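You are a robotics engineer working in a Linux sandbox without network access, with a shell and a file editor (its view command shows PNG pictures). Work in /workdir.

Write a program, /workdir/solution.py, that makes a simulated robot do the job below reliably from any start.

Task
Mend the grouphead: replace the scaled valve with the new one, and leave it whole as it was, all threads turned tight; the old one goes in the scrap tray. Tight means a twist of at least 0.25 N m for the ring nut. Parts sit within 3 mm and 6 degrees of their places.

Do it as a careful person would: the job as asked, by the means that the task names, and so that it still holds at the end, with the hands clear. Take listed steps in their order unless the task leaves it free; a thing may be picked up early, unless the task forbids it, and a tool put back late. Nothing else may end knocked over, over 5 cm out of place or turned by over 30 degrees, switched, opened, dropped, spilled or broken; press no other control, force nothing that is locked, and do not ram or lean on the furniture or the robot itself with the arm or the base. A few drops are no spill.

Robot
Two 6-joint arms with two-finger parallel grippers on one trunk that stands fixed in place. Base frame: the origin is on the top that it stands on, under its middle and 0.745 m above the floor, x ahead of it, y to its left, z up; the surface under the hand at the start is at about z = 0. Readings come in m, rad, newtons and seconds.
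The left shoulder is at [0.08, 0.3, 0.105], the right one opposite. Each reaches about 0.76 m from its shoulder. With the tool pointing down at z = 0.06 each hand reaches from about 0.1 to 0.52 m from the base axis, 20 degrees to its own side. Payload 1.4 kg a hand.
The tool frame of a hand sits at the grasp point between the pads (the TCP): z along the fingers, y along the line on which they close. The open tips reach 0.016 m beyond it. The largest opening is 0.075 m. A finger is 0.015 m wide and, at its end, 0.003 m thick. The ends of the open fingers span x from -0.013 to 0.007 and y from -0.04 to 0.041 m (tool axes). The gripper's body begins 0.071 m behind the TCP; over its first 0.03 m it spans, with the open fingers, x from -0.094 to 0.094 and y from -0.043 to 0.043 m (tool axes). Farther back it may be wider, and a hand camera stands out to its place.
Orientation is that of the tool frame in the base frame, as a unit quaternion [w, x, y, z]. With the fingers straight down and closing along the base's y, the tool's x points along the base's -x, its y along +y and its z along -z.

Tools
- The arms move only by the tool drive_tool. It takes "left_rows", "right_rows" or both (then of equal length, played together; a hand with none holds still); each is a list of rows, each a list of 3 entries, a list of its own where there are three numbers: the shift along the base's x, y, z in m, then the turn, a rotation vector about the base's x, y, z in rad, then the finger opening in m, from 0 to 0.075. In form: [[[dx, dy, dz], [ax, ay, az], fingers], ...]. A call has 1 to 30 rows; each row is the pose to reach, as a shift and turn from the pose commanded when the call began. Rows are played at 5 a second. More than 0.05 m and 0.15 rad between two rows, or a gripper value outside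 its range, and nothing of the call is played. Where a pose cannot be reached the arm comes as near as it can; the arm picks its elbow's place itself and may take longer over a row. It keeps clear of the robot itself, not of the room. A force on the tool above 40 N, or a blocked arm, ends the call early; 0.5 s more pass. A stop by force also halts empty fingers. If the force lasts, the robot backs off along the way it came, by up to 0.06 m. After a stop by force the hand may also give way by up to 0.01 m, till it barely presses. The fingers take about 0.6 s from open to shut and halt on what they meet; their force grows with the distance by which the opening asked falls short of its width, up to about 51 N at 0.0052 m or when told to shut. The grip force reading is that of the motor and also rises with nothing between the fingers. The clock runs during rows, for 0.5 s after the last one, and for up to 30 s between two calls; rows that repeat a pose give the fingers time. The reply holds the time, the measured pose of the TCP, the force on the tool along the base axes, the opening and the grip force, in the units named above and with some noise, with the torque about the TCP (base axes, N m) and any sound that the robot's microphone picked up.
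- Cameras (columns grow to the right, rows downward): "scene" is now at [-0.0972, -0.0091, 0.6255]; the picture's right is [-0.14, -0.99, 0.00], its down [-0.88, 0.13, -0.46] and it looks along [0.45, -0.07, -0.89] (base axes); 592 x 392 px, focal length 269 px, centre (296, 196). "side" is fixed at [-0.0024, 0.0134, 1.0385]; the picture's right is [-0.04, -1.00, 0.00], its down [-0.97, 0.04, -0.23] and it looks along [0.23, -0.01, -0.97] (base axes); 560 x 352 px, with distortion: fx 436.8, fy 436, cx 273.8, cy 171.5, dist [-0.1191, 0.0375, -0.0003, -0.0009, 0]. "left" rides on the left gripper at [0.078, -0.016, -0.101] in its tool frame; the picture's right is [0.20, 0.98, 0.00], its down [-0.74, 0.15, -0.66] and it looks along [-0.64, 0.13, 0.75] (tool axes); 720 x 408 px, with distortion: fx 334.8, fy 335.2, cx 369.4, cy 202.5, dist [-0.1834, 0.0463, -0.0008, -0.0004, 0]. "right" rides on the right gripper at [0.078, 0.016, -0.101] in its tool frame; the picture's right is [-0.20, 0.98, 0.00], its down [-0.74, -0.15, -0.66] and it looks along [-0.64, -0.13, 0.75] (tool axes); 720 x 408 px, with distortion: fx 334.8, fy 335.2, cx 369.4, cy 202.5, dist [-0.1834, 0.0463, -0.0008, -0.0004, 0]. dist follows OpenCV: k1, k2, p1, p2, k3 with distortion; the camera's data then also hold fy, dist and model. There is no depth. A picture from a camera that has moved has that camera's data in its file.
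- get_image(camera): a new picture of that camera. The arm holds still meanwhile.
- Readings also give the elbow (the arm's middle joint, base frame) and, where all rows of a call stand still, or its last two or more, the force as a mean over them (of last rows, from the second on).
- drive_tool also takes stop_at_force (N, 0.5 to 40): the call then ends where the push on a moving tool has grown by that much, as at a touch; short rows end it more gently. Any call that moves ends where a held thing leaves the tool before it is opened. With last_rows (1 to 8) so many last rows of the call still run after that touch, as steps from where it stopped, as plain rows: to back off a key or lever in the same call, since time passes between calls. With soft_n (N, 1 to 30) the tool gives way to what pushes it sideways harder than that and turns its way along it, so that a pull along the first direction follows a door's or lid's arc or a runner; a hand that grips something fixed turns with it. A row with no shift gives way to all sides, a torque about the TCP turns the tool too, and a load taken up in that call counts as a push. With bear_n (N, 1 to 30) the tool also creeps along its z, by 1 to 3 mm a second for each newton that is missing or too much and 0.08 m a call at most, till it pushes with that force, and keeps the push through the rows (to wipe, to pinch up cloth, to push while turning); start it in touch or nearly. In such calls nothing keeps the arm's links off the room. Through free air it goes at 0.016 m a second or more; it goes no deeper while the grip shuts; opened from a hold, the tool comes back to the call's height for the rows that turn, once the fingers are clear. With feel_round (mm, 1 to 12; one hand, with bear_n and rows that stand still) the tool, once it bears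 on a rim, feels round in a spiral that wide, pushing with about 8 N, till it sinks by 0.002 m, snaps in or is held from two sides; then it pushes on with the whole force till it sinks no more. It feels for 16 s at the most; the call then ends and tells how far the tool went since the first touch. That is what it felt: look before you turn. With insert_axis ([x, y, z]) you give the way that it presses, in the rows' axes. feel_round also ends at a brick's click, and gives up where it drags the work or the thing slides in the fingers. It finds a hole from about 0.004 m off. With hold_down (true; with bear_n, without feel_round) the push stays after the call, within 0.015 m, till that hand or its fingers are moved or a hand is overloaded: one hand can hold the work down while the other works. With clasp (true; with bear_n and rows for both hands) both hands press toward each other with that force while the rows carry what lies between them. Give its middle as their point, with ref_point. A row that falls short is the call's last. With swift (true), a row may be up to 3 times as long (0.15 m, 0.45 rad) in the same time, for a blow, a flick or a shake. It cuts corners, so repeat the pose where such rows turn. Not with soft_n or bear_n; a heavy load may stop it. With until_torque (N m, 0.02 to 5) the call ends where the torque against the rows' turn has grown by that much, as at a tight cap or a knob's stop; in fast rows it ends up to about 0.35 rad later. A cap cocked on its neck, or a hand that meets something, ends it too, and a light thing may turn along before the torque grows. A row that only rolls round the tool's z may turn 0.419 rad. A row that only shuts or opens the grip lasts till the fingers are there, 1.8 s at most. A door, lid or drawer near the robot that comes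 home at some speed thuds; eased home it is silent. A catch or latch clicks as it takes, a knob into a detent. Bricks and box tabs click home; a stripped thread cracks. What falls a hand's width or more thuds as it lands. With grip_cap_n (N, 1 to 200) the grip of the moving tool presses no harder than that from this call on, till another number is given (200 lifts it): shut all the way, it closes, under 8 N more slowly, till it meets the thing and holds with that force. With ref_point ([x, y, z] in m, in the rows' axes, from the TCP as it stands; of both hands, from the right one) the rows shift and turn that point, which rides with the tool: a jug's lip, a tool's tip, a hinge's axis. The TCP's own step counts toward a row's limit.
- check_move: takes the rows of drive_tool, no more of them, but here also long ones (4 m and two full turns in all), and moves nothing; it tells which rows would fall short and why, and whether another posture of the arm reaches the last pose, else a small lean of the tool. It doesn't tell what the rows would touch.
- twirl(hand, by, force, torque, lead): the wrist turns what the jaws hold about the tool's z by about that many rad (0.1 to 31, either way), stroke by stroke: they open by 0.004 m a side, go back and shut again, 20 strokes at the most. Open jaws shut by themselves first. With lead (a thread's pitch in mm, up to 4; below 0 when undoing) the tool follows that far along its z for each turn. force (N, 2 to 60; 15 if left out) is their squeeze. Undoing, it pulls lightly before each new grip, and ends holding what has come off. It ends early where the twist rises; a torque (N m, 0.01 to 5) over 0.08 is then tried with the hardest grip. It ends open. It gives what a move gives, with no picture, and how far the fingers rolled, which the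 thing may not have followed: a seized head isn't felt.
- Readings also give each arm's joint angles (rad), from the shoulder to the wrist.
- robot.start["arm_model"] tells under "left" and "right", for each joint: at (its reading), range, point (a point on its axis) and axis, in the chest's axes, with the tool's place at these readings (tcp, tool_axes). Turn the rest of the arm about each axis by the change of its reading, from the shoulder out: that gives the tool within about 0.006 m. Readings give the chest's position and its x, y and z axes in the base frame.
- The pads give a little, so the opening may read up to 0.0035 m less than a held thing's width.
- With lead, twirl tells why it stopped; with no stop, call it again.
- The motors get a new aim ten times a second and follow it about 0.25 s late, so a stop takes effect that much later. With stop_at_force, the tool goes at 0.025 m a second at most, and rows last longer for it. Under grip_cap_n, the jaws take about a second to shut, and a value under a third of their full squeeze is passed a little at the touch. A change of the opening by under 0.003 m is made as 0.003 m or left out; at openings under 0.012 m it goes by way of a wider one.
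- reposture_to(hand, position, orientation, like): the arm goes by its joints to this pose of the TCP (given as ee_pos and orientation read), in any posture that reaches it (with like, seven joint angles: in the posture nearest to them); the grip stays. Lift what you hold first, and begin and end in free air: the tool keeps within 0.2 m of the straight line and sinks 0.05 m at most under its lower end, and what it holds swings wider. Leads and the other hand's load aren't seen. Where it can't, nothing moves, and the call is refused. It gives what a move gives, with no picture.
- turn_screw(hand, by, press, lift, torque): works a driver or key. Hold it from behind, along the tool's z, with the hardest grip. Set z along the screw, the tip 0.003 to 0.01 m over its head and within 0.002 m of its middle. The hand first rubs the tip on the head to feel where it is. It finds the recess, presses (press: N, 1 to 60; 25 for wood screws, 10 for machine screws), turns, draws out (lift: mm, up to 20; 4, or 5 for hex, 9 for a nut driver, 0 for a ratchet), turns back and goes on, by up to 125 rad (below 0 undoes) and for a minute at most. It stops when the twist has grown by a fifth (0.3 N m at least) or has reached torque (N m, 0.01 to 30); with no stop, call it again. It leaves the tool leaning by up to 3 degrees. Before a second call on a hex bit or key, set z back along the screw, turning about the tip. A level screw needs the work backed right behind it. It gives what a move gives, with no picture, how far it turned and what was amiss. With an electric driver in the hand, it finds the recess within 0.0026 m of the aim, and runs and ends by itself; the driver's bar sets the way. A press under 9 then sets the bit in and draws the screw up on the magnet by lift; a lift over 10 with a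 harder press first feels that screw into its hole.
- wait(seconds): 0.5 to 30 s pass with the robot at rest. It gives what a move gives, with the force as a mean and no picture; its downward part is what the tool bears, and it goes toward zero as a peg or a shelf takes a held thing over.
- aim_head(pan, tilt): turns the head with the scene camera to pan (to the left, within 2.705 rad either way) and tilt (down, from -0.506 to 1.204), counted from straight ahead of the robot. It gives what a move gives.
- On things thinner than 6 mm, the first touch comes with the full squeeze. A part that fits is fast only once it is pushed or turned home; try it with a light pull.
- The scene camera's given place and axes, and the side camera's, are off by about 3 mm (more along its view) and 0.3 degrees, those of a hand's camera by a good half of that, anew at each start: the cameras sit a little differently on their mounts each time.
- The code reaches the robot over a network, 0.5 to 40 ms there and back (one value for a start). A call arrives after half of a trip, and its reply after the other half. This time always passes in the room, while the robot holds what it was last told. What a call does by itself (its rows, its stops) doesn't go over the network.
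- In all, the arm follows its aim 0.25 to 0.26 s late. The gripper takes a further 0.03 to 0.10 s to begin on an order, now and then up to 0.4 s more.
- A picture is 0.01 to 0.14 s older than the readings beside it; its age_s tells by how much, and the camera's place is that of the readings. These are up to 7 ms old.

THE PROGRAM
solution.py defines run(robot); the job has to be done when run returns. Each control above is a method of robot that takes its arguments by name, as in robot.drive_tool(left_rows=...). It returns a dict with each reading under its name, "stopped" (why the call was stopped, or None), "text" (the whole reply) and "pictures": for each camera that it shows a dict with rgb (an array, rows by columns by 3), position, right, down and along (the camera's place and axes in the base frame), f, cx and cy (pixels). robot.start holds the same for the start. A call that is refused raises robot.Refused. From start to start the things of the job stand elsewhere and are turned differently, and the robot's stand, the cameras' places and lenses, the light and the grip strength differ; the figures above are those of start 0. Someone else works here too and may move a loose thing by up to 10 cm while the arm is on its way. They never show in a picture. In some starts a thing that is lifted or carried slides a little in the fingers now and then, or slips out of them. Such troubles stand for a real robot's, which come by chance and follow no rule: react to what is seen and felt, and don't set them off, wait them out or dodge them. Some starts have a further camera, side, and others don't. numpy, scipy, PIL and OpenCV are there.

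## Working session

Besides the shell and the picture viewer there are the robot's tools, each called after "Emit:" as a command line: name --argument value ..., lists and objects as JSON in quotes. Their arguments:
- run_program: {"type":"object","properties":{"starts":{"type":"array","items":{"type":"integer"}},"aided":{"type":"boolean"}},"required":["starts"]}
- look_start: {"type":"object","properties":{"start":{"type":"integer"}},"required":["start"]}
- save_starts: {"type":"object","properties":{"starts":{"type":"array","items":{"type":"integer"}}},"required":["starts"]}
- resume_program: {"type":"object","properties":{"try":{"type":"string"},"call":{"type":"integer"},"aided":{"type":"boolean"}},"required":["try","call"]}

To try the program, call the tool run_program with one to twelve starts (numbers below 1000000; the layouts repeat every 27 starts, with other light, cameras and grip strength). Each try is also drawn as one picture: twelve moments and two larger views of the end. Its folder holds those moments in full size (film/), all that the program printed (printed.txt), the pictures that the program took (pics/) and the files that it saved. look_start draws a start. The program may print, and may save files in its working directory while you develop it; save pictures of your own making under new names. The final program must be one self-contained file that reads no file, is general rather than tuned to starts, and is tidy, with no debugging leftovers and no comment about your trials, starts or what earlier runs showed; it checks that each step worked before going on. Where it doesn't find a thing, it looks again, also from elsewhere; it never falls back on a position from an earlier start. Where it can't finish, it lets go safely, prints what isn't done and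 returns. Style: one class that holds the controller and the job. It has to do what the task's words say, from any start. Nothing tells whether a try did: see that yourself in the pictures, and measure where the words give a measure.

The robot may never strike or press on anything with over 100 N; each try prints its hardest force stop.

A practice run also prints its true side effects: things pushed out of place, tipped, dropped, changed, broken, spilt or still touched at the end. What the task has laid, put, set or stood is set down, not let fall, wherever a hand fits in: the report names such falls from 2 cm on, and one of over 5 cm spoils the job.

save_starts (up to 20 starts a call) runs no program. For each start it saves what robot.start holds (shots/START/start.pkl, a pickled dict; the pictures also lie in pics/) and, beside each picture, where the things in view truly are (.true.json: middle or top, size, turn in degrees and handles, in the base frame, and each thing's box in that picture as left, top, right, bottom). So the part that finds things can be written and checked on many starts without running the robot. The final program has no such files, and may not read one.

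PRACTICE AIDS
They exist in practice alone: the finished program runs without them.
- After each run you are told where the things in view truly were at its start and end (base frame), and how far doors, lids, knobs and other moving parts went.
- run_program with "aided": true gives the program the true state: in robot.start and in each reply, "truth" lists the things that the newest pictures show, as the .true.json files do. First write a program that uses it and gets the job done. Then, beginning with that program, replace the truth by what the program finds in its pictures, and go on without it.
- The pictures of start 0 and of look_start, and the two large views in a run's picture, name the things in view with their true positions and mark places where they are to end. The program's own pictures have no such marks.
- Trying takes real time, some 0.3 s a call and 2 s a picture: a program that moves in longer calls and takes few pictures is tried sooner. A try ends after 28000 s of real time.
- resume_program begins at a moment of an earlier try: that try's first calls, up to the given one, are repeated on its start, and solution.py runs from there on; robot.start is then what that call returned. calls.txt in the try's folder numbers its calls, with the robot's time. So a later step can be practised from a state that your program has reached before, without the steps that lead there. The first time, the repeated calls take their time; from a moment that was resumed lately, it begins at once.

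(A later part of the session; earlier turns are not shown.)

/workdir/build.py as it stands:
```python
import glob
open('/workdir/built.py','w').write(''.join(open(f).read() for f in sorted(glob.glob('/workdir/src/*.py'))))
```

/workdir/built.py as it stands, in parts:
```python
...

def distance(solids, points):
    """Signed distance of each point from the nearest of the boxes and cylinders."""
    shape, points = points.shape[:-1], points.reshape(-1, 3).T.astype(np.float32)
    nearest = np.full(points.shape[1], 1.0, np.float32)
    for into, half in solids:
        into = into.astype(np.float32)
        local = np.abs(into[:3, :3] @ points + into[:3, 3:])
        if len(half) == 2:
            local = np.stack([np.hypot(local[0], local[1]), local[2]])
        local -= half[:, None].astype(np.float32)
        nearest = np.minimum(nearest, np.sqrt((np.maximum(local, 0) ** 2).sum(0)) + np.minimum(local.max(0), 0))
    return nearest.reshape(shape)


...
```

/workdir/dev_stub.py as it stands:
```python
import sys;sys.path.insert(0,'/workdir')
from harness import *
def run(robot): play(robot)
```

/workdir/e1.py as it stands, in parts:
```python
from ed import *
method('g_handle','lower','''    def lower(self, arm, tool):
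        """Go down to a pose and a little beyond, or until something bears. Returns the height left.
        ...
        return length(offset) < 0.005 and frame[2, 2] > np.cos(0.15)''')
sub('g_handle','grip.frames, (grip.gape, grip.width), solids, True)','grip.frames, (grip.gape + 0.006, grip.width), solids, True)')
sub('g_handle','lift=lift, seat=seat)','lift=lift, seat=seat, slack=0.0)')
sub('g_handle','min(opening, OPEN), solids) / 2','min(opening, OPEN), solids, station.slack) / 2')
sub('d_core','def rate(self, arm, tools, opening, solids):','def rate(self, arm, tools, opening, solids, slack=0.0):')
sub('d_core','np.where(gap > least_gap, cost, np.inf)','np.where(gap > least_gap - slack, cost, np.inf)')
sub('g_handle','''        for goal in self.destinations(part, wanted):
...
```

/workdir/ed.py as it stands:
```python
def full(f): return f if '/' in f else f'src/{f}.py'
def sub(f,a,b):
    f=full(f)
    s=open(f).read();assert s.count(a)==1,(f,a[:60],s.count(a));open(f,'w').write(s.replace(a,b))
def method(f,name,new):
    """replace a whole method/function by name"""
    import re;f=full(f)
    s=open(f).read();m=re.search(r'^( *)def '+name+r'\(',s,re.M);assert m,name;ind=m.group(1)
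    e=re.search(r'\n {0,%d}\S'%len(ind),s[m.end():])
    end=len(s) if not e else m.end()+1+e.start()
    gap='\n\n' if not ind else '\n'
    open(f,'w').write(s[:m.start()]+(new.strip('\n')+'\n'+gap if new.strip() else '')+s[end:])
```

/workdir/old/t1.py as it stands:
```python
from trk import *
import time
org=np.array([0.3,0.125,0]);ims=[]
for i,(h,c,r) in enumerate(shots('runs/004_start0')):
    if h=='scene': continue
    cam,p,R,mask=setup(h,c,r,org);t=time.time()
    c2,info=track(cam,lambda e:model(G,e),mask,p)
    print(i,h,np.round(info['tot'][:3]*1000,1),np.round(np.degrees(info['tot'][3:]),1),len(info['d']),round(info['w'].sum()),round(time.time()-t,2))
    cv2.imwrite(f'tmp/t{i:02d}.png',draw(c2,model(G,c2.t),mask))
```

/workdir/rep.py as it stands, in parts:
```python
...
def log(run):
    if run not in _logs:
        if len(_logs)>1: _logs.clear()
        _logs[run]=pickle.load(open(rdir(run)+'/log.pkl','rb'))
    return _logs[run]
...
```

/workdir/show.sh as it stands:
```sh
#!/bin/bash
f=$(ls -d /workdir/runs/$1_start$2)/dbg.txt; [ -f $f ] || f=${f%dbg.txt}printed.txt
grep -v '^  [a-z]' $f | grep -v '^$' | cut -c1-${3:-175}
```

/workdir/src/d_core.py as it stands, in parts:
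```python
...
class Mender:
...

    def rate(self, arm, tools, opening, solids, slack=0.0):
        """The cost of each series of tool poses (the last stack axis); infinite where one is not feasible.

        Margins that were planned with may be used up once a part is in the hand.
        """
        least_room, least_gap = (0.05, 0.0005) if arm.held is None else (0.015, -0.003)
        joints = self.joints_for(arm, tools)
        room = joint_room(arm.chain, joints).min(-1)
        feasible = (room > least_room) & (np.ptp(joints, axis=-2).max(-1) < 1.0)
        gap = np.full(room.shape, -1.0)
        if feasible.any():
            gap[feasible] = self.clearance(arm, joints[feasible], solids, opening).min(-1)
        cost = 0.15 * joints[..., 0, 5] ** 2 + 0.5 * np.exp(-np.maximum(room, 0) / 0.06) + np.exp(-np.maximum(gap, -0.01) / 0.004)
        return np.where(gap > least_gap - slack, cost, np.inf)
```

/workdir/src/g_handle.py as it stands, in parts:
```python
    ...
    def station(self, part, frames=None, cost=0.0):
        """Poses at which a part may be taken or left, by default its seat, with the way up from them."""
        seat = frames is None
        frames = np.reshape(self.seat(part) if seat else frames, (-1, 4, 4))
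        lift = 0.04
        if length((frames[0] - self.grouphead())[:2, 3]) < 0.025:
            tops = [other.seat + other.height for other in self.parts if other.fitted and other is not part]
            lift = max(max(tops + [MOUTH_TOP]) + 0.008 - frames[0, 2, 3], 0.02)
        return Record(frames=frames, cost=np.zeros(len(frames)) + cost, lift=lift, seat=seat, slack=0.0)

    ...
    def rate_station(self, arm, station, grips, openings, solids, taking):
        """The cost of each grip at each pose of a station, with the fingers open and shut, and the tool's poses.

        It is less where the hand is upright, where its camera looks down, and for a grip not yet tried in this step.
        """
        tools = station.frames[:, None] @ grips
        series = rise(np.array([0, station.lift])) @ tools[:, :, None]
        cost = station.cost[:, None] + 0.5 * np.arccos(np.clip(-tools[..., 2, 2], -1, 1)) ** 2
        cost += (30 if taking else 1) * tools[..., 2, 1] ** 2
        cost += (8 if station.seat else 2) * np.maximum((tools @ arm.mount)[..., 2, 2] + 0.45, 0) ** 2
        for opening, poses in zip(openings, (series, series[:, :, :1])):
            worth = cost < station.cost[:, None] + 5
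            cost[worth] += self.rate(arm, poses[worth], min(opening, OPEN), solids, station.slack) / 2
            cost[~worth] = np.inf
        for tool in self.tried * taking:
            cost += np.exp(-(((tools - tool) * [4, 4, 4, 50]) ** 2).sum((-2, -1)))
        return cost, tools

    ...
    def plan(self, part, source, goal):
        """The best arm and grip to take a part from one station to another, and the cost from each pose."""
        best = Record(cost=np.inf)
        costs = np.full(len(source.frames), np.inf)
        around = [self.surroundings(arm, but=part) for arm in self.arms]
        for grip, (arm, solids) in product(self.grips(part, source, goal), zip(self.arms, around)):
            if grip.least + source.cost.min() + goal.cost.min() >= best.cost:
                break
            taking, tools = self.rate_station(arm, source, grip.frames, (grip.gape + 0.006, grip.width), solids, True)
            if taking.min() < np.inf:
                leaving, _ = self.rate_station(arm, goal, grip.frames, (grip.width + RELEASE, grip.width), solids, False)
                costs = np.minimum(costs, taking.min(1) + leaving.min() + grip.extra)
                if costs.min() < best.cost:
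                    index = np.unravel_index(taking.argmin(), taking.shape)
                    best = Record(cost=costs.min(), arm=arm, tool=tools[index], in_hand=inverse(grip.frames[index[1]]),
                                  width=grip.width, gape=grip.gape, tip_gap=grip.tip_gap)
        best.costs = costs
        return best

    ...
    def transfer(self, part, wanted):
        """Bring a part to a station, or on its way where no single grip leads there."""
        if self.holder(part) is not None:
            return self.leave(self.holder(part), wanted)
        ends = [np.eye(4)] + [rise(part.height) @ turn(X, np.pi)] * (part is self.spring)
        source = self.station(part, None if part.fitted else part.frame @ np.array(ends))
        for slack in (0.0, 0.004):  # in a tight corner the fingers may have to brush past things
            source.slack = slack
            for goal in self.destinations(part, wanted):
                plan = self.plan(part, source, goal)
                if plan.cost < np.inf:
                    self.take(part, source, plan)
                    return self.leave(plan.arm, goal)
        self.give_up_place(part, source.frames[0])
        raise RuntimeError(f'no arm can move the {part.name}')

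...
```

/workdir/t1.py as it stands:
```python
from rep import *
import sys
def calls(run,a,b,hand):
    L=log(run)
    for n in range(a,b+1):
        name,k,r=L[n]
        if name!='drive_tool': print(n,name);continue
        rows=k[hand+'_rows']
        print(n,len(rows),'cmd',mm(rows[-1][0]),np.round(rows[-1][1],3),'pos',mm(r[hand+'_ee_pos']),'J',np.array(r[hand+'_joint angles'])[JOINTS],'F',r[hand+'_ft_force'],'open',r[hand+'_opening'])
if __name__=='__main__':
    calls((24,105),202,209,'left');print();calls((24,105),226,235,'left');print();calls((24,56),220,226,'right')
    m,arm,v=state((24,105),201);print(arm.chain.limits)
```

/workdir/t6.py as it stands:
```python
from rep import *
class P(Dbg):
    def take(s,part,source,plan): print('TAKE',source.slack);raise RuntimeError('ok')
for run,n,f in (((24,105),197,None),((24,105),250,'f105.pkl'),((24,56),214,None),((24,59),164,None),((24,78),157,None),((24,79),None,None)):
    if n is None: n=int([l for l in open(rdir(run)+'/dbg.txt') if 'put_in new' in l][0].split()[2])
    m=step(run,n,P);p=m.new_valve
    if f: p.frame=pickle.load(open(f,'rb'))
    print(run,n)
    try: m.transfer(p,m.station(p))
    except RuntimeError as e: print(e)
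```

```bash
cd /workdir; cat > e2.py <<'E'
from ed import *
sub('g_handle','(grip.gape + 0.006, grip.width)','(grip.gape, grip.width)')
sub('g_handle','seat=seat, slack=0.0)','seat=seat, margin=0.0)')
sub('g_handle','solids, station.slack) / 2','solids) / 2')
sub('d_core','def rate(self, arm, tools, opening, solids, slack=0.0):','def rate(self, arm, tools, opening, solids):')
sub('d_core','least_gap - slack, cost','least_gap, cost')
sub('g_handle','''        for slack in (0.0, 0.004):  # in a tight corner the fingers may have to brush past things
            source.slack = slack
''','''        for margin in (0.0,) if source.seat else (0.003, 0.0, -0.004):  # in a corner the fingers may brush past things
            source.margin = margin
''')
sub('g_handle','''        tools = station.frames[:, None] @ grips
''','''        tools, solids = station.frames[:, None] @ grips, widened(solids, station.margin)
''')
sub('b_geometry','''def distance(solids, points):''','''def widened(solids, margin):
    return [(into, np.r_[half[:-1] + margin, half[-1]]) for into, half in solids]


def distance(solids, points):''')
E
python e2.py; sed -i 's/source.slack/source.margin/' t6.py; python t6.py | grep -v none
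```

```text
(24, 105) 197
 plan new valve: left cost 5.44 lean 66 pitch 33 gape 0.038 tip 0.0015 inhand [-48.   -0.   35.8] 5.6s
 plan new valve: right cost 10.94 lean 129 pitch 28 gape 0.052 tip 0.005 inhand [8.4 0.  2.4] 3.2s
TAKE 0.003
ok
(24, 105) 250
 plan new valve: left cost 5.43 lean 66 pitch 33 gape 0.038 tip 0.0015 inhand [-48.   -0.   35.8] 5.7s
 plan new valve: left cost 0.93 lean 5 pitch 5 gape 0.038 tip None inhand [ 5.2  0.  57.8] 1.2s
 plan new valve: left cost 5.43 lean 66 pitch 33 gape 0.038 tip 0.0015 inhand [-48.   -0.   35.8] 5.4s
 plan new valve: left cost 0.93 lean 5 pitch 5 gape 0.038 tip None inhand [ 5.2  0.  57.8] 1.1s
 plan new valve: left cost 5.43 lean 66 pitch 33 gape 0.038 tip 0.0015 inhand [-48.   -0.   35.8] 5.8s
 plan new valve: right cost 11.94 lean 95 pitch 9 gape 0.022 tip 0.005 inhand [38.  -0.   5.9] 4.7s
TAKE -0.004
ok
(24, 56) 214
 plan new valve: left cost 5.66 lean 61 pitch 38 gape 0.038 tip 0.0015 inhand [-46.6   0.   41.8] 5.2s
 plan new valve: right cost 10.04 lean 129 pitch 14 gape 0.038 tip 0.005 inhand [ 42.6   0.  -20.1] 1.8s
TAKE 0.003
ok
(24, 59) 164
 plan new valve: right cost 5.29 lean 61 pitch 38 gape 0.038 tip 0.0015 inhand [-46.6   0.   41.8] 3.8s
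 plan new valve: right cost 12.83 lean 129 pitch 31 gape 0.038 tip 0.0015 inhand [25.6  0.  -8.4] 2.6s
TAKE 0.003
ok
(24, 78) 157
 plan new valve: right cost 5.32 lean 61 pitch 38 gape 0.038 tip 0.0015 inhand [-46.6   0.   41.8] 5.4s
 plan new valve: right cost 11.74 lean 124 pitch 24 gape 0.052 tip 0.005 inhand [9.8 0.  4.1] 3.6s
TAKE 0.003
ok
(24, 79) 163
 plan new valve: right cost 5.31 lean 61 pitch 38 gape 0.038 tip 0.0015 inhand [-46.6   0.   41.8] 3.9s
 plan new valve: right cost 10.30 lean 112 pitch 3 gape 0.038 tip 0.005 inhand [48.2  0.  -7. ] 1.8s
TAKE 0.003
ok
```

```bash
cd /workdir; python build.py; cp dev_stub.py solution.py; du -sh runs; df -h . | tail -1
```

```text
3.7G	runs
/dev/vda        252G  5.4G   76G   7% /
```

Emit:
run_program --starts '[112,114,115,116,117,119,120,122,123,124,125,127]' --aided true

```text
start 112: the program ran to its end; ended at 610 s after 358 calls; force stops 0; side effects: none; picture: runs/025_start112/film.png
truly, at the start (base frame, m): new valve middle [0.375, -0.19, 0.043], turned -53.0 degrees; valve cover middle [0.3, 0.025, 0.108], turned -90.0 degrees; ring nut middle [0.3, 0.025, 0.096], turned -90.0 degrees; scrap tray top [0.23, -0.14, 0.016], turned 90.0 degrees; grouphead leaflet middle [0.549, 0.185, 0.133], turned -92.0 degrees; scrap tray middle [0.23, -0.14, 0.023], turned -90.0 degrees; spare grouphead middle [0.278, 0.025, 0.055], turned -90.0 degrees; white parts board middle [0.285, 0.025, 0.014], turned -90.0 degrees
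truly, at the end (base frame, m): new valve middle [0.3, 0.025, 0.091], turned -19.0 degrees; valve cover middle [0.3, 0.025, 0.108], turned -88.0 degrees; ring nut middle [0.3, 0.025, 0.096], turned 40.0 degrees; scaled valve middle [0.23, -0.145, 0.025], turned 38.0 degrees; scrap tray top [0.23, -0.14, 0.016], turned 90.0 degrees; scrap tray middle [0.23, -0.14, 0.023], turned -90.0 degrees; spare grouphead middle [0.277, 0.025, 0.055], turned -90.0 degrees; white parts board middle [0.285, 0.025, 0.014], turned -90.0 degrees; grouphead leaflet middle [0.549, 0.185, 0.133], turned -92.0 degrees
The grouphead is mended.

start 114: the program ran to its end; ended at 626 s after 372 calls; force stops 0; side effects: none; picture: runs/025_start114/film.png
truly, at the start (base frame, m): new valve middle [0.325, -0.041, 0.043], turned 50.0 degrees; valve cover middle [0.3, 0.075, 0.108], turned -90.0 degrees; ring nut middle [0.3, 0.075, 0.096], turned -90.0 degrees; scrap tray top [0.23, -0.09, 0.016], turned 90.0 degrees; grouphead leaflet middle [0.539, 0.236, 0.133], turned -93.0 degrees; spare grouphead middle [0.278, 0.075, 0.055], turned -90.0 degrees; white parts board middle [0.285, 0.075, 0.014], turned -90.0 degrees; scrap tray middle [0.23, -0.09, 0.023], turned -90.0 degrees
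truly, at the end (base frame, m): new valve middle [0.3, 0.076, 0.091], turned 59.0 degrees; valve cover middle [0.3, 0.075, 0.108], turned -85.0 degrees; ring nut middle [0.3, 0.075, 0.096], turned 33.0 degrees; scaled valve middle [0.22, -0.088, 0.025], turned -12.0 degrees; scrap tray top [0.23, -0.09, 0.016], turned 90.0 degrees; scrap tray middle [0.23, -0.09, 0.023], turned -90.0 degrees; grouphead leaflet middle [0.539, 0.236, 0.133], turned -93.0 degrees; spare grouphead middle [0.277, 0.075, 0.055], turned -90.0 degrees; white parts board middle [0.285, 0.075, 0.014], turned -90.0 degrees
The grouphead is mended.

start 115: the program ran to its end; ended at 652 s after 377 calls; force stops 0; side effects: none; picture: runs/025_start115/film.png
truly, at the start (base frame, m): new valve middle [0.384, -0.05, 0.043], turned -158.0 degrees; valve cover middle [0.35, 0.125, 0.108], turned -90.0 degrees; ring nut middle [0.35, 0.125, 0.096], turned -90.0 degrees; scrap tray top [0.28, -0.04, 0.016], turned 90.0 degrees; spare grouphead middle [0.328, 0.125, 0.055], turned -90.0 degrees; white parts board middle [0.335, 0.125, 0.014], turned -90.0 degrees; grouphead leaflet middle [0.602, 0.215, 0.133], turned -85.0 degrees; scrap tray middle [0.28, -0.04, 0.023], turned -90.0 degrees
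truly, at the end (base frame, m): new valve middle [0.35, 0.125, 0.091], turned -139.0 degrees; valve spring middle [0.437, 0.219, 0.02], turned 130.0 degrees; valve cover middle [0.35, 0.125, 0.108], turned -68.0 degrees; ring nut middle [0.35, 0.125, 0.096], turned 49.0 degrees; scaled valve middle [0.289, -0.036, 0.025], turned 35.0 degrees; scrap tray top [0.28, -0.04, 0.016], turned 90.0 degrees; scrap tray middle [0.28, -0.04, 0.023], turned -90.0 degrees; spare grouphead middle [0.327, 0.125, 0.055], turned -90.0 degrees; white parts board middle [0.335, 0.125, 0.014], turned -90.0 degrees; grouphead leaflet middle [0.602, 0.215, 0.133], turned -85.0 degrees
Mishap: the valve cover slipped out of the fingers
Mishap: the valve spring has swung in the fingers
The grouphead is mended.

start 116: the program ran to its end; ended at 667 s after 371 calls; force stops 0; side effects: none; picture: runs/025_start116/film.png
truly, at the start (base frame, m): new valve middle [0.415, 0.015, 0.043], turned 78.0 degrees; valve cover middle [0.35, 0.125, 0.108], turned -90.0 degrees; ring nut middle [0.35, 0.125, 0.096], turned -90.0 degrees; scrap tray top [0.309, -0.017, 0.016], turned -164.0 degrees; spare grouphead middle [0.328, 0.125, 0.055], turned -90.0 degrees; white parts board middle [0.335, 0.125, 0.014], turned -90.0 degrees; grouphead leaflet middle [0.611, 0.258, 0.133], turned -88.0 degrees; scrap tray middle [0.309, -0.017, 0.023], turned 16.0 degrees
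truly, at the end (base frame, m): new valve middle [0.35, 0.125, 0.091], turned 85.0 degrees; valve cover middle [0.349, 0.125, 0.108], turned -60.0 degrees; ring nut middle [0.35, 0.125, 0.096], turned 49.0 degrees; scaled valve middle [0.312, -0.019, 0.025], turned -84.0 degrees; scrap tray top [0.309, -0.017, 0.016], turned -164.0 degrees; scrap tray middle [0.309, -0.017, 0.023], turned 16.0 degrees; spare grouphead middle [0.327, 0.125, 0.055], turned -90.0 degrees; white parts board middle [0.335, 0.125, 0.014], turned -90.0 degrees; grouphead leaflet middle [0.611, 0.258, 0.133], turned -88.0 degrees
Mishap: the valve cover slipped out of the fingers
The grouphead is mended.

start 117: the program ran to its end; ended at 797 s after 447 calls; force stops 0; side effects: none; picture: runs/025_start117/film.png
truly, at the start (base frame, m): new valve middle [0.389, 0.012, 0.043], turned -136.0 degrees; valve cover middle [0.3, 0.125, 0.108], turned -90.0 degrees; ring nut middle [0.3, 0.125, 0.096], turned -90.0 degrees; scrap tray top [0.269, -0.037, 0.016], turned -142.0 degrees; spare grouphead middle [0.278, 0.125, 0.055], turned -90.0 degrees; grouphead leaflet middle [0.541, 0.12, 0.133], turned -90.0 degrees; white parts board middle [0.285, 0.125, 0.014], turned -90.0 degrees; scrap tray middle [0.269, -0.037, 0.023], turned 38.0 degrees
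truly, at the end (base frame, m): new valve middle [0.3, 0.125, 0.091], turned -127.0 degrees; valve cover middle [0.3, 0.125, 0.108], turned -96.0 degrees; ring nut middle [0.3, 0.125, 0.096], turned 41.0 degrees; scaled valve middle [0.265, -0.037, 0.025], turned -32.0 degrees; scrap tray top [0.269, -0.037, 0.016], turned -142.0 degrees; scrap tray middle [0.269, -0.037, 0.023], turned 38.0 degrees; spare grouphead middle [0.277, 0.125, 0.055], turned -90.0 degrees; white parts board middle [0.285, 0.125, 0.014], turned -90.0 degrees; grouphead leaflet middle [0.541, 0.12, 0.133], turned -90.0 degrees
Mishap: the ring nut is not between the fingers
The grouphead is mended.

start 119: the program ran to its end; ended at 647 s after 373 calls; force stops 0; side effects: none; picture: runs/025_start119/film.png
truly, at the start (base frame, m): new valve middle [0.381, -0.152, 0.043], turned -60.0 degrees; valve cover middle [0.3, 0.075, 0.108], turned -90.0 degrees; ring nut middle [0.3, 0.075, 0.096], turned -90.0 degrees; scrap tray top [0.25, -0.091, 0.016], turned 69.0 degrees; grouphead leaflet middle [0.544, 0.243, 0.133], turned -93.0 degrees; spare grouphead middle [0.278, 0.075, 0.055], turned -90.0 degrees; white parts board middle [0.285, 0.075, 0.014], turned -90.0 degrees; scrap tray middle [0.25, -0.091, 0.023], turned -111.0 degrees
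truly, at the end (base frame, m): new valve middle [0.3, 0.075, 0.091], turned -19.0 degrees; valve cover middle [0.299, 0.075, 0.108], turned -91.0 degrees; ring nut middle [0.3, 0.075, 0.096], turned 89.0 degrees; scaled valve middle [0.249, -0.091, 0.025], turned 67.0 degrees; scrap tray top [0.25, -0.091, 0.016], turned 69.0 degrees; scrap tray middle [0.25, -0.091, 0.023], turned -111.0 degrees; grouphead leaflet middle [0.544, 0.243, 0.133], turned -93.0 degrees; spare grouphead middle [0.277, 0.075, 0.055], turned -90.0 degrees; white parts board middle [0.285, 0.075, 0.014], turned -90.0 degrees
The grouphead is mended.

start 120: the program ran to its end; ended at 643 s after 369 calls; force stops 0; side effects: none; picture: runs/025_start120/film.png
truly, at the start (base frame, m): new valve middle [0.44, -0.095, 0.043], turned 90.0 degrees; valve cover middle [0.35, 0.125, 0.108], turned -90.0 degrees; ring nut middle [0.35, 0.125, 0.096], turned -90.0 degrees; scrap tray top [0.28, -0.04, 0.016], turned 90.0 degrees; spare grouphead middle [0.328, 0.125, 0.055], turned -90.0 degrees; white parts board middle [0.335, 0.125, 0.014], turned -90.0 degrees; grouphead leaflet middle [0.59, 0.159, 0.133], turned -86.0 degrees; scrap tray middle [0.28, -0.04, 0.023], turned -90.0 degrees
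truly, at the end (base frame, m): new valve middle [0.351, 0.125, 0.091], turned 102.0 degrees; valve cover middle [0.349, 0.125, 0.108], turned -90.0 degrees; ring nut middle [0.35, 0.125, 0.096], turned 84.0 degrees; scaled valve middle [0.275, -0.045, 0.025], turned 10.0 degrees; scrap tray top [0.28, -0.04, 0.016], turned 90.0 degrees; scrap tray middle [0.28, -0.04, 0.023], turned -90.0 degrees; spare grouphead middle [0.327, 0.125, 0.055], turned -90.0 degrees; white parts board middle [0.335, 0.125, 0.014], turned -90.0 degrees
Mishap: the left arm does not reach
The grouphead is mended.

start 122: the program ran to its end; ended at 645 s after 370 calls; force stops 0; side effects: none; picture: runs/025_start122/film.png
truly, at the start (base frame, m): new valve middle [0.324, -0.069, 0.043], turned 178.0 degrees; valve cover middle [0.3, 0.075, 0.108], turned -90.0 degrees; ring nut middle [0.3, 0.075, 0.096], turned -90.0 degrees; scrap tray top [0.23, -0.09, 0.016], turned 90.0 degrees; grouphead leaflet middle [0.563, 0.121, 0.133], turned -90.0 degrees; spare grouphead middle [0.278, 0.075, 0.055], turned -90.0 degrees; white parts board middle [0.285, 0.075, 0.014], turned -90.0 degrees; scrap tray middle [0.23, -0.09, 0.023], turned -90.0 degrees
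truly, at the end (base frame, m): new valve middle [0.3, 0.076, 0.091], turned -167.0 degrees; valve cover middle [0.3, 0.075, 0.108], turned -83.0 degrees; ring nut middle [0.3, 0.075, 0.096], turned 71.0 degrees; scaled valve middle [0.229, -0.09, 0.025], turned 37.0 degrees; scrap tray top [0.23, -0.09, 0.016], turned 90.0 degrees; scrap tray middle [0.23, -0.09, 0.023], turned -90.0 degrees; spare grouphead middle [0.278, 0.075, 0.055], turned -90.0 degrees; white parts board middle [0.285, 0.075, 0.014], turned -90.0 degrees
Mishap: the ring nut is not between the fingers
The grouphead is mended.

start 123: the program ran to its end; ended at 705 s after 395 calls; force stops 0; side effects: none; picture: runs/025_start123/film.png
truly, at the start (base frame, m): new valve middle [0.415, -0.076, 0.043], turned 32.0 degrees; valve cover middle [0.35, 0.125, 0.108], turned -90.0 degrees; ring nut middle [0.35, 0.125, 0.096], turned -90.0 degrees; scrap tray top [0.28, -0.04, 0.016], turned 90.0 degrees; spare grouphead middle [0.328, 0.125, 0.055], turned -90.0 degrees; grouphead leaflet middle [0.602, 0.279, 0.133], turned -92.0 degrees; white parts board middle [0.335, 0.125, 0.014], turned -90.0 degrees; scrap tray middle [0.28, -0.04, 0.023], turned -90.0 degrees
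truly, at the end (base frame, m): new valve middle [0.349, 0.125, 0.091], turned 48.0 degrees; valve cover middle [0.349, 0.125, 0.108], turned -89.0 degrees; ring nut middle [0.35, 0.125, 0.096], turned 146.0 degrees; scaled valve middle [0.275, -0.033, 0.025], turned -108.0 degrees; scrap tray top [0.28, -0.04, 0.016], turned 90.0 degrees; spare grouphead middle [0.327, 0.125, 0.055], turned -90.0 degrees; white parts board middle [0.335, 0.125, 0.014], turned -90.0 degrees; grouphead leaflet middle [0.602, 0.279, 0.133], turned -92.0 degrees; scrap tray middle [0.28, -0.04, 0.023], turned -90.0 degrees
Mishap: the left arm does not reach
The grouphead is mended.

start 124: the program ran to its end; ended at 669 s after 396 calls; force stops 0; side effects: none; picture: runs/025_start124/film.png
truly, at the start (base frame, m): new valve middle [0.357, -0.092, 0.043], turned 6.0 degrees; valve cover middle [0.35, 0.125, 0.108], turned -90.0 degrees; ring nut middle [0.35, 0.125, 0.096], turned -90.0 degrees; scrap tray top [0.28, -0.04, 0.016], turned 90.0 degrees; spare grouphead middle [0.328, 0.125, 0.055], turned -90.0 degrees; white parts board middle [0.335, 0.125, 0.014], turned -90.0 degrees; grouphead leaflet middle [0.593, 0.118, 0.133], turned -93.0 degrees; scrap tray middle [0.28, -0.04, 0.023], turned -90.0 degrees
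truly, at the end (base frame, m): new valve middle [0.349, 0.125, 0.091], turned 34.0 degrees; valve cover middle [0.35, 0.125, 0.108], turned -96.0 degrees; ring nut middle [0.35, 0.125, 0.096], turned 80.0 degrees; scaled valve middle [0.281, -0.037, 0.025], turned 39.0 degrees; scrap tray top [0.28, -0.04, 0.016], turned 90.0 degrees; scrap tray middle [0.28, -0.04, 0.023], turned -90.0 degrees; spare grouphead middle [0.327, 0.125, 0.055], turned -90.0 degrees; white parts board middle [0.335, 0.125, 0.014], turned -90.0 degrees
Mishap: the ring nut is not between the fingers
Mishap: the scaled valve has swung in the fingers
The grouphead is mended.

start 125: the program ran to its end; ended at 697 s after 381 calls; force stops 0; side effects: none; picture: runs/025_start125/film.png
truly, at the start (base frame, m): new valve middle [0.441, -0.09, 0.043], turned -89.0 degrees; valve cover middle [0.35, 0.125, 0.108], turned -90.0 degrees; ring nut middle [0.35, 0.125, 0.096], turned -90.0 degrees; scrap tray top [0.311, -0.059, 0.016], turned 110.0 degrees; spare grouphead middle [0.328, 0.125, 0.055], turned -90.0 degrees; grouphead leaflet middle [0.594, 0.212, 0.133], turned -93.0 degrees; white parts board middle [0.335, 0.125, 0.014], turned -90.0 degrees; scrap tray middle [0.311, -0.059, 0.023], turned -70.0 degrees
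truly, at the end (base frame, m): new valve middle [0.35, 0.126, 0.091], turned -77.0 degrees; valve cover middle [0.35, 0.125, 0.108], turned -92.0 degrees; ring nut middle [0.35, 0.125, 0.096], turned 81.0 degrees; scaled valve middle [0.31, -0.06, 0.025], turned -78.0 degrees; scrap tray top [0.311, -0.059, 0.016], turned 110.0 degrees; scrap tray middle [0.311, -0.059, 0.023], turned -70.0 degrees; spare grouphead middle [0.328, 0.125, 0.055], turned -90.0 degrees; white parts board middle [0.335, 0.125, 0.014], turned -90.0 degrees; grouphead leaflet middle [0.594, 0.212, 0.133], turned -93.0 degrees
Mishap: the valve spring has swung in the fingers
Mishap: the valve spring has swung in the fingers
The grouphead is mended.

start 127: the program ran to its end; ended at 630 s after 363 calls; force stops 0; side effects: none; picture: runs/025_start127/film.png
truly, at the start (base frame, m): new valve middle [0.388, -0.091, 0.043], turned 153.0 degrees; valve cover middle [0.3, 0.075, 0.108], turned -90.0 degrees; ring nut middle [0.3, 0.075, 0.096], turned -90.0 degrees; scrap tray top [0.23, -0.09, 0.016], turned 90.0 degrees; grouphead leaflet middle [0.548, 0.196, 0.133], turned -84.0 degrees; spare grouphead middle [0.278, 0.075, 0.055], turned -90.0 degrees; white parts board middle [0.285, 0.075, 0.014], turned -90.0 degrees; scrap tray middle [0.23, -0.09, 0.023], turned -90.0 degrees
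truly, at the end (base frame, m): new valve middle [0.3, 0.075, 0.091], turned -179.0 degrees; valve cover middle [0.3, 0.075, 0.108], turned -89.0 degrees; ring nut middle [0.3, 0.075, 0.096], turned -61.0 degrees; scaled valve middle [0.229, -0.09, 0.025], turned 37.0 degrees; scrap tray top [0.23, -0.09, 0.016], turned 90.0 degrees; scrap tray middle [0.23, -0.09, 0.023], turned -90.0 degrees; spare grouphead middle [0.277, 0.075, 0.055], turned -90.0 degrees; grouphead leaflet middle [0.548, 0.196, 0.133], turned -84.0 degrees; white parts board middle [0.285, 0.075, 0.014], turned -90.0 degrees
The grouphead is mended.
```

```bash
cd /workdir; ./show.sh 025 115 170 | sed -n '/take_off valve cover/,/scrap/p;/put_in valve spring/,/put_in valve cover/p'; echo; ./show.sh 025 125 170 | grep -B7 -A5 Mishap; echo;  ./show.sh 025 124 170 | grep -B7 -A5 'has swung'
```

```text
== step 98 take_off valve cover
 plan valve cover: left cost 0.40 lean 10 pitch 10 gape 0.055 tip None inhand [ 7.   0.  38.4] 0.9s
   !! 106 drive_tool ['stopped in row 5 (left hand): the held thing left the tool; the commanded pose is now the measured one']
Mishap: the valve cover slipped out of the fingers
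 on_stack 112 valve cover views 2 merit 1.20 [-0.4  0.1  2.4] err [0.7 1.  2.4] tilt 0/0
 plan valve cover: left cost 0.44 lean 10 pitch 10 gape 0.055 tip None inhand [ 7.  -0.  38.4] 0.9s
 held 122 valve cover seen 0.81 foot [ 1.3  0.1 -0.8] before err [0.7 0.5 1.6] tilt 1/4 after err [0.7 0.5 0.8] tilt 4/4
 lower 125 valve cover n=2 miss [-0.4  0.7  0.9] F [2.3, -1.3, 6.6]
== step 128 take_off valve spring
 plan valve spring: left cost 0.99 lean 10 pitch 10 gape 0.046 tip None inhand [ 6.8  0.  37.4] 0.8s
 held 139 valve spring seen 0.74 foot [ 0.7 -0.   1.3] before err [ 0.3  1.  -1.1] tilt 0/0 after err [0.6 1.  0.2] tilt 2/0
 lower 142 valve spring n=2 miss [-1.6  0.1  0.8] F [1.5, -0.7, 8.2]
== step 145 scrap scaled valve
== step 204 put_in valve spring
 plan valve spring: left cost 0.56 lean 10 pitch 10 gape 0.046 tip None inhand [ 6.8  0.  37.4] 0.3s
 confirm 207 valve spring 52/60 moved [ 0.2 -0.1  0.4] before err [ 0.4  1.  -1. ] tilt 0/0 after err [ 0.6  1.  -0.6] tilt 0/0
 held 215 valve spring seen 0.35 foot [-0.3  0.4  2.3] before err [ 0.9  0.9 -0.6] tilt 0/0 after err [0.7 1.1 1.8] tilt 1/0
 held 215 valve spring seen 0.60 foot [ 24.9 -14.7  13.8] before err [ 0.9  0.9 -0.6] tilt 0/0 after err [12.8 -6.1  5.7] tilt 53/0
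 held 215 valve spring seen 0.60 foot [ 24.1 -14.2  14.4] before err [ 0.9  0.9 -0.6] tilt 0/0 after err [12.  -5.6  6.3] tilt 53/0
 held 215 valve spring seen 0.55 foot [ 21.2 -12.7  10.7] before err [ 0.9  0.9 -0.6] tilt 0/0 after err [10.1 -4.9  4.2] tilt 47/0
Mishap: the valve spring has swung in the fingers
 held 218 valve spring seen 0.50 foot [-2.5 -2.2  0.3] before err [-9.5 -7.4 -5.4] tilt 1/52 after err [-11.   -8.7  -5.2] tilt 5/52
 held 220 valve spring seen 0.36 foot [-0.5 -0.5  0.3] before err [-10.   -8.9  -6.7] tilt 0/56 after err [-10.2  -9.2  -6.4] tilt 1/56
 held 220 valve spring seen 0.52 foot [-5.9 -4.7 -0.4] before err [-10.   -8.9  -6.7] tilt 0/56 after err [-13.4 -11.6  -7.4] tilt 10/56
 lower 233 valve spring n=10 miss [ 3.7  2.9 16.8] F [1.1, 0.4, 4.0]
 lower 239 valve spring n=4 miss [0.6 2.2 1.3] F [-0.8, 0.3, 2.5]
 on_stack 244 valve spring views 1 merit 1.00 [0. 0. 0.] err [-87.6 -93.5  78. ] tilt 0/90
== step 244 put_in valve cover

 lower 188 new valve n=7 miss [ 1.2 -0.7 -0.1] F [1.8, -1.3, 2.2]
 on_stack 193 new valve views 1 merit 0.72 [0.2 0.4 0.6] err [0.1 1.4 0.6] tilt 0/0
== step 193 put_in valve spring
 plan valve spring: left cost 0.51 lean 5 pitch 5 gape 0.046 tip None inhand [ 3.4  0.  37.8] 0.3s
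 confirm 196 valve spring 48/60 moved [-0.2 -0.2  0.2] before err [-0.8  0.5 -1. ] tilt 0/0 after err [-0.9  0.3 -0.8] tilt 0/0
 held 204 valve spring seen 0.25 foot [ 0.7 -0.7  1.3] before err [-0.1  1.5 -0.4] tilt 0/0 after err [0.5 1.  0.8] tilt 1/0
 held 204 valve spring seen 0.59 foot [ 21.7 -18.2  14.8] before err [-0.1  1.5 -0.4] tilt 0/0 after err [10.8 -7.4  7.8] tilt 49/0
Mishap: the valve spring has swung in the fingers
 held 207 valve spring seen 0.24 foot [0.2 0.5 0.2] before err [ 3.7 13.2 -2.9] tilt 0/49 after err [ 3.9 13.8 -2.7] tilt 1/49
 held 207 valve spring seen 0.63 foot [-0.4 -1.3 -0.2] before err [ 3.7 13.2 -2.9] tilt 0/49 after err [ 4.3 14.3 -3.3] tilt 8/49
 held 207 valve spring seen 0.62 foot [-10.2 -27.8   1.2] before err [ 3.7 13.2 -2.9] tilt 0/49 after err [-2.  -2.8 -6.6] tilt 42/49
 held 207 valve spring seen 0.62 foot [-10.2 -27.9   2.4] before err [ 3.7 13.2 -2.9] tilt 0/49 after err [-1.8 -2.4 -5.9] tilt 44/49
 held 207 valve spring seen 0.55 foot [ -9.7 -27.2   5.5] before err [ 3.7 13.2 -2.9] tilt 0/49 after err [-1.  -0.7 -3.8] tilt 48/49
Mishap: the valve spring has swung in the fingers
 held 210 valve spring seen 0.63 foot [0.  3.2 4.7] before err [ 0.9 -3.  -5.8] tilt 0/4 after err [ 1.  -0.9 -1.1] tilt 3/4
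 held 212 valve spring seen 0.60 foot [-0.3  0.7  0.8] before err [ 1.3 -1.2 -0.8] tilt 1/2 after err [ 1.1 -0.7  0. ] tilt 1/2
 lower 221 valve spring n=8 miss [ 0.5 -0.2 -1.3] F [3.1, -3.0, 6.5]
 on_stack 226 valve spring views 1 merit 0.41 [0.8 0.4 0.4] err [ 1.  -0.6  0.4] tilt 1/0
 on_stack 230 valve spring views 2 merit 1.00 [0. 0. 0.] err [ 0.  -1.2  0. ] tilt 0/0

 lower 152 valve spring n=2 miss [-1.2  0.5  2.4] F [-0.8, 1.3, 7.3]
== step 155 scrap scaled valve
 plan scaled valve: left cost 1.54 lean 44 pitch 44 gape 0.038 tip None inhand [-38.7   0.   40.7] 3.8s
 held 167 scaled valve seen 0.39 foot [-0.4  1.   0.3] before err [ 1.5 -3.3 -0.3] tilt 74/74 after err [ 1.  -2.2 -0.3] tilt 74/74
 held 167 scaled valve seen 0.58 foot [ 0.2 -0.2  3.3] before err [ 1.5 -3.3 -0.3] tilt 74/74 after err [ 1.4 -3.   0.9] tilt 78/74
 held 167 scaled valve seen 0.62 foot [ 0.  -0.1  3. ] before err [ 1.5 -3.3 -0.3] tilt 74/74 after err [ 1.3 -2.9  0.8] tilt 77/74
 held 167 scaled valve seen 0.53 foot [ -1.4   2.8 -12.3] before err [ 1.5 -3.3 -0.3] tilt 74/74 after err [ 1.3 -2.7 -6.4] tilt 61/74
Mishap: the scaled valve has swung in the fingers
 held 169 scaled valve seen 0.43 foot [-0.  0. -0.] before err [ 2.2 -2.6  1.3] tilt 74/71 after err [ 2.2 -2.5  1.5] tilt 74/71
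 lower 173 scaled valve n=2 miss [ 4.5 -5.9  2.3] F [2.3, -1.7, 4.6]
 near 182 scaled valve [287.  -47.7  31.2] merit 1.39 [281.6 -38.3  25.5] err [-0.1 -0.5  0.5] tilt 99/99 33s
== step 182 put_in new valve
 plan new valve: left cost 0.58 lean 21 pitch 21 gape 0.038 tip None inhand [20.4  0.  54.2] 0.7s
```

```bash
cd /workdir; for s in 117 122 124; do echo "### $s"; grep -B5 -A4 'not between' runs/025_start$s/dbg.txt | cut -c1-170; done; for s in 120 123; do echo "### $s"; grep -B4 -A2 'does not reach' runs/025_start$s/dbg.txt | cut -c1-170; done; echo '### 116'; ./show.sh 025 116 170 | grep -B5 -A8 Mishap
```

```text
### 117
  stroke 68 3.70 whole True loos 5.87 dz 0.0 F [1.3, -1.3, -1.1] T [-0.08, -0.39, -0.03]
  rises False
   !! 71 drive_tool ["left hand out of reach, approached as far as the arm can: row 1 (row 1: the arm can't take that pose from this posture; short by 0.0 m and 0.052 rad
  look 74 left ok=True found [76. 53.] [0.94 1.  ] jump [-0.6  0.2 -0.6] [0.1 0.1 0. ] head [0.1 0.6 0.6]
  settle 81 n=7 miss [ 4.7 -4.2 11.5]
Mishap: the ring nut is not between the fingers
   !! 85 drive_tool ['left hand out of reach, approached as far as the arm can: row 4 (row 4: joint 4 at its end (1 is at the shoulder); short by 0.013 m and 0.0 rad)']
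  look 88 left ok=True found [62. 75.] [0.98 1.  ] jump [ 0.3 -0.3 -0.1] [-0.1  0.  -0.1] head [ 0.2  0.6 -1.2]
  look 91 left ok=True found [66. 50.] [0.93 0.98] jump [-0.2  0.5 -0.3] [0.1 0.1 0. ] head [ 0.   0.6 -0.4]
  settle 92 n=1 miss [-0.2 -0.5  0.1]
### 122
  stroke 65 3.70 whole True loos 5.87 dz 0.3 F [3.3, -2.7, 0.7] T [0.07, -0.09, -0.08]
  rises False
   !! 68 drive_tool ["left hand out of reach, approached as far as the arm can: row 1 (row 1: the arm can't take that pose from this posture; short by 0.0 m and 0.052 rad
  look 71 left ok=True found [83. 58.] [0.95 0.98] jump [-0.2 -0.  -0.4] [ 0.1 -0.   0. ] head [-0.2  0.5 -0.4]
  settle 78 n=7 miss [ 6.6 -7.4 13.1]
Mishap: the ring nut is not between the fingers
  look 85 left ok=True found [57. 59.] [1.   0.94] jump [-0.   0.3 -0.3] [ 0.1 -0.  -0. ] head [ 0.   0.6 -1.6]
  look 88 left ok=True found [81. 55.] [0.99 1.  ] jump [-0.4 -0.  -0.2] [ 0.1  0.1 -0. ] head [ 0.1  0.5 -0. ]
  settle 89 n=1 miss [-0.5 -0.3  0.3]
  stroke 93 3.70 whole True loos 6.40 dz -0.4 F [-1.6, -1.5, 0.4] T [0.05, -0.09, 0.01]
### 124
  stroke 68 3.70 whole True loos 5.87 dz 0.4 F [2.2, -0.7, 0.7] T [0.15, 0.1, -0.09]
  rises False
   !! 71 drive_tool ["left hand out of reach, approached as far as the arm can: row 1 (row 1: the arm can't take that pose from this posture; short by 0.0 m and 0.07 rad)
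  look 74 left ok=True found [84. 52.] [0.99 0.95] jump [-0.3 -0.3 -0.5] [ 0.   0.1 -0. ] head [0.1 0.8 0.9]
  settle 81 n=7 miss [ 6.6 -5.  15. ]
Mishap: the ring nut is not between the fingers
   !! 85 drive_tool ['left hand out of reach, approached as far as the arm can: row 2 (row 2: joint 4 at its end (1 is at the shoulder); short by 0.016 m and 0.0 rad)']
  look 88 left ok=True found [67. 72.] [0.99 1.  ] jump [ 0.8 -0.3 -0.5] [-0.1 -0.1 -0.1] head [ 0.   0.5 -0.3]
  look 91 left ok=True found [78. 52.] [0.98 1.  ] jump [-0.1  0.2 -0.1] [0.1 0.  0. ] head [-0.1  0.6 -0.3]
  settle 92 n=1 miss [-0.5 -0.3 -0.6]
### 120
  look 163 left ok=False found [0. 0.] [0. 0.] jump [0. 0. 0.] [0. 0. 0.] head [0.1 0.3 0.2]
 confirm 163 new valve 82/103 moved [ 2.6 -1.6  1. ] before err [ 0.3 -0.8 -0.2] tilt 1/0 after err [ 2.9 -2.4  0.9] tilt 0/0
  settle 170 n=7 miss [ 1.  -0.7  5.5]
  settle 172 n=2 miss [-0.2  0.3 -1.4]
Mishap: the left arm does not reach
  look 177 left ok=True found [66. 83.] [1.   0.78] jump [-0.4 -0.4  0.7] [ 0.1 -0.1 -0. ] head [ 0.1  0.7 -1.1]
 held 177 new valve seen 0.66 foot [-0.6  0.2  0.9] before err [ 3.2 -1.  -0.8] tilt 1/1 after err [ 3.  -0.7  0.1] tilt 2/1
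### 123
  look 206 left ok=False found [21.  0.] [0.95 0.  ] jump [-0.4  0.4 -1.4] [ 0.3  0.1 -0.2] head [-0.6 -0.4  6.5]
 confirm 206 new valve 77/92 moved [0.4 0.3 0.3] before err [ 0.3 -0.4 -0.3] tilt 1/0 after err [ 0.6 -0.2  0. ] tilt 0/0
  settle 208 n=2 miss [-1.3  1.2 -0.1]
  settle 211 n=3 miss [ 0.1 -0.1 -0.5]
Mishap: the left arm does not reach
  look 216 left ok=True found [63. 74.] [0.91 0.66] jump [-0.4 -1.   0.6] [ 0.1 -0.1 -0.1] head [-0.5  0.3 -0.7]
 held 216 new valve seen 0.63 foot [ 1.1 -0.3  2.1] before err [ 0.5 -0.3 -2. ] tilt 0/0 after err [ 1.2 -0.4  0.2] tilt 1/0
### 116
 on_stack 222 valve spring views 1 merit 1.00 [0. 0. 0.] err [-0.9  1.4 -0. ] tilt 0/0
== step 222 put_in valve cover
 plan valve cover: left cost 0.30 lean 10 pitch 10 gape 0.055 tip None inhand [ 7.   0.  38.4] 0.3s
 confirm 225 valve cover 131/159 moved [ 0.4 -0.3  0.2] before err [0.8 1.  0. ] tilt 0/0 after err [1.2 0.7 0.2] tilt 1/0
   !! 230 drive_tool ['stopped in row 5 (left hand): the held thing left the tool; the commanded pose is now the measured one']
Mishap: the valve cover slipped out of the fingers
 near 238 valve cover [364. 312.  25.] merit 1.18 [379.9 319.6  37.1] err [-0.4  0.5  2.1] tilt 0/0 47s
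 plan valve cover: left cost 0.32 lean 10 pitch 10 gape 0.055 tip None inhand [ 7.  -0.  38.4] 0.3s
 confirm 240 valve cover 128/160 moved [-0.2  0.3 -0. ] before err [-0.4  0.5  2.1] tilt 0/0 after err [-0.5  0.8  2.1] tilt 1/0
 held 248 valve cover seen 0.68 foot [ 0.2  0.1 -0. ] before err [-0.5  0.8  2.2] tilt 0/0 after err [-0.5  0.8  2.2] tilt 0/0
 held 249 valve cover seen 0.70 foot [0.1 0.1 0.1] before err [-0.5  0.7  2.2] tilt 0/0 after err [-0.5  0.7  2.3] tilt 1/0
 lower 260 valve cover n=7 miss [-0.4  0.2  1.8] F [2.9, -2.2, 5.7]
 on_stack 265 valve cover views 1 merit 1.11 [ 1.2 -0.3  2.8] err [0.4 0.4 2.8] tilt 2/0
== step 265 put_in ring nut
```

```bash
cd /workdir; cat > t7.py <<'E'
from t1 import *
calls((25,117),66,76,'left');print(log((25,117))[71][2]['text'][-700:]);print()
calls((25,120),163,175,'left')
E
python t7.py; grep -c 'rises False' runs/02[245]_*/dbg.txt | grep -v ':0' | tr '\n' ' '; grep -l 'out of reach' runs/02[245]_*/dbg.txt
```

```text
66 2 cmd [0. 0. 0.] [0. 0. 0.] pos [304.7 127.6 111.9] J [ 0.766  0.077  1.799  1.283  1.585 -1.756] F [1.3, -1.2, 1.5] open 0.0476
67 22 cmd [-2.5  3.1 -3.2] [ 0.042 -0.071  2.153] pos [303.2 129.3 112. ] J [0.599 0.284 1.555 1.328 1.6   0.209] F [1.5, -1.6, 3.0] open 0.0476
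68 17 cmd [ 0.  -3.9  5. ] [ 0.001 -0.066  1.557] pos [301.8 128.2 110.3] J [0.485 0.105 1.77  1.304 1.599 1.653] F [1.3, -1.3, -1.1] open 0.0476
69 2 cmd [-0.4  0.2  8.5] [ 0.001  0.003 -0.   ] pos [300.7 128.6 110.5] J [0.485 0.103 1.77  1.309 1.599 1.653] F [-1.1, -0.4, -7.6] open 0.0476
70 2 cmd [ 7.1 -3.7  0.1] [-0.015 -0.029 -0.   ] pos [301.8 127.9 110.4] J [0.485 0.105 1.77  1.304 1.599 1.655] F [-3.1, 0.6, -7.0] open 0.0476
71 2 cmd [0. 0. 0.] [0. 0. 0.] pos [301.3 127.8 110. ] J [0.489 0.105 1.77  1.304 1.6   1.653] F [0.1, 0.0, -0.3] open 0.0745
72 22 cmd [-0.2  1.6  5.8] [-0.038  0.068 -2.069] pos [309.6 125.  124.9] J [ 0.654  0.318  1.463  1.393  1.588 -0.236] F [3.4, -1.2, 0.3] open 0.0745
73 17 cmd [ 2.4 -2.2 -1.4] [-0.011  0.032 -1.599] pos [311.3 123.6 125. ] J [ 0.763  0.117  1.705  1.347  1.585 -1.731] F [2.3, -1.3, 1.3] open 0.0745
74 get_image
75 3 cmd [-0.1 -0.7  1.4] [ 0.001 -0.011  0.007] pos [311.9 122.1 126.9] J [ 0.768  0.115  1.7    1.344  1.592 -1.723] F [3.0, -2.1, 1.3] open 0.0745
76 2 cmd [-0.6 -0.  -0.9] [ 0.002  0.003 -0.056] pos [310.8 122.3 125.3] J [ 0.768  0.11   1.712  1.344  1.592 -1.77 ] F [2.8, -1.7, 0.8] open 0.0745

left hand out of reach, approached as far as the arm can: row 1 (row 1: the arm can't take that pose from this posture; short by 0.0 m and 0.052 rad)
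right_ee_pos: [0.2877, -0.3405, 0.1461]
right_orientation: [-0.003, 0.082, 0.997, 0.015]
right_ft_force: [0.2, 0.3, -0.5]
right_mean force: [0.48, 0.3, 0.13]
right_ft_torque: [0.03, -0.02, -0.01]
right_opening: 0.075
right_gripper_force: 0.1
right_joint angles: [-0.192, 0.021, 0.0, 1.721, 1.407, 1.541, -0.028]
right_elbow: [0.0851, -0.305, 0.369]
left joints allow a turn about the tool's z of: [3.84, -0.349]
chest position: [-0.0002, 0.0001, 0.1049]
chest axes: [[1.0, 0.0, 0.0], [0.0, 1.0, 0.0], [0.0, 0.0, 1.0]]
head pan, tilt: [-0.066, 1.037]

163 get_image
164 3 cmd [ -1.4  -1.2 -21.3] [ 0.017  0.029 -0.006] pos [ 439.1 -105.8  104.1] J [ 0.805  0.956  0.543  1.129  1.518 -0.014] F [0.5, 0.5, 1.4] open 0.038
165 2 cmd [2.  0.  0.1] [ 0.006 -0.017 -0.029] pos [ 440.2 -105.8   96. ] J [ 0.805  0.965  0.555  1.119  1.517 -0.037] F [-5.0, 4.8, -1.9] open 0.038
166 2 cmd [-1.4  1.7  9.2] [-0.001 -0.003 -0.004] pos [ 440.5 -105.7  104.9] J [ 0.805  0.974  0.506  1.15   1.517 -0.042] F [-1.4, 0.7, -0.5] open 0.038
167 2 cmd [ 0.8 -0.9 -0.3] [-0.003 -0.003 -0.   ] pos [ 441.5 -106.1  107.5] J [ 0.803  0.979  0.485  1.159  1.515 -0.044] F [-6.5, 7.2, -2.5] open 0.038
168 2 cmd [ 3.2 -0.8  3.4] [-0.011 -0.007  0.05 ] pos [ 442.7 -107.9  100.9] J [ 0.805  0.984  0.504  1.138  1.525 -0.01 ] F [3.7, -2.9, 0.6] open 0.038
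169 2 cmd [-1.7  3.4  6. ] [ 0.012 -0.005 -0.022] pos [ 442.5 -105.8  114. ] J [ 0.805  0.988  0.443  1.183  1.527 -0.024] F [3.8, -5.1, 1.6] open 0.038
170 2 cmd [-0.5 -1.  -2.7] [-0.006  0.01   0.02 ] pos [ 440.6 -105.2  105.9] J [ 0.805  0.991  0.466  1.176  1.531 -0.007] F [-1.4, 0.2, 0.6] open 0.038
171 4 cmd [ -1.7  -1.9 -30.4] [-0.008  0.005 -0.024] pos [ 439.2 -106.2   73. ] J [ 0.806  0.908  0.756  0.97   1.524 -0.012] F [5.3, -5.7, 2.6] open 0.038
172 2 cmd [2.7 2.1 7.2] [ 0.003 -0.01   0.044] pos [ 439.9 -104.6   74.7] J [0.806 0.906 0.752 0.977 1.538 0.009] F [-1.9, 2.1, -3.0] open 0.038
173 2 cmd [  0.1   1.2 -11. ] [ 0.01   0.014 -0.005] pos [ 440.4 -104.3   74.4] J [0.805 0.908 0.752 0.977 1.538 0.009] F [1.9, -1.4, 1.0] open 0.038
174 2 cmd [0. 0. 0.] [0. 0. 0.] pos [ 440.4 -104.3   74.3] J [0.805 0.908 0.752 0.977 1.536 0.009] F [-0.3, -0.1, 0.3] open 0.0078
175 4 cmd [-0.2  0.2 25.7] [ 0.007  0.007 -0.   ] pos [ 439.7 -102.9   96. ] J [0.805 1.002 0.478 1.178 1.536 0.009] F [-6.4, 6.1, -4.2] open 0.0078
runs/022_start27/dbg.txt:1 runs/022_start29/dbg.txt:3 runs/022_start30/dbg.txt:3 runs/022_start40/dbg.txt:1 runs/022_start45/dbg.txt:1 runs/022_start48/dbg.txt:2 runs/022_start50/dbg.txt:13 runs/022_start51/dbg.txt:1 runs/022_start52/dbg.txt:1 runs/024_start102/dbg.txt:2 runs/024_start105/dbg.txt:3 runs/024_start106/dbg.txt:1 runs/024_start56/dbg.txt:5 runs/024_start75/dbg.txt:2 runs/024_start78/dbg.txt:1 runs/024_start79/dbg.txt:1 runs/024_start83/dbg.txt:1 runs/024_start86/dbg.txt:1 runs/025_start117/dbg.txt:6 runs/025_start119/dbg.txt:1 runs/025_start120/dbg.txt:1 runs/025_start122/dbg.txt:1 runs/025_start123/dbg.txt:4 runs/025_start124/dbg.txt:1 runs/025_start125/dbg.txt:1 runs/025_start127/dbg.txt:2 runs/025_start117/dbg.txt
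runs/025_start122/dbg.txt
runs/025_start124/dbg.txt
```

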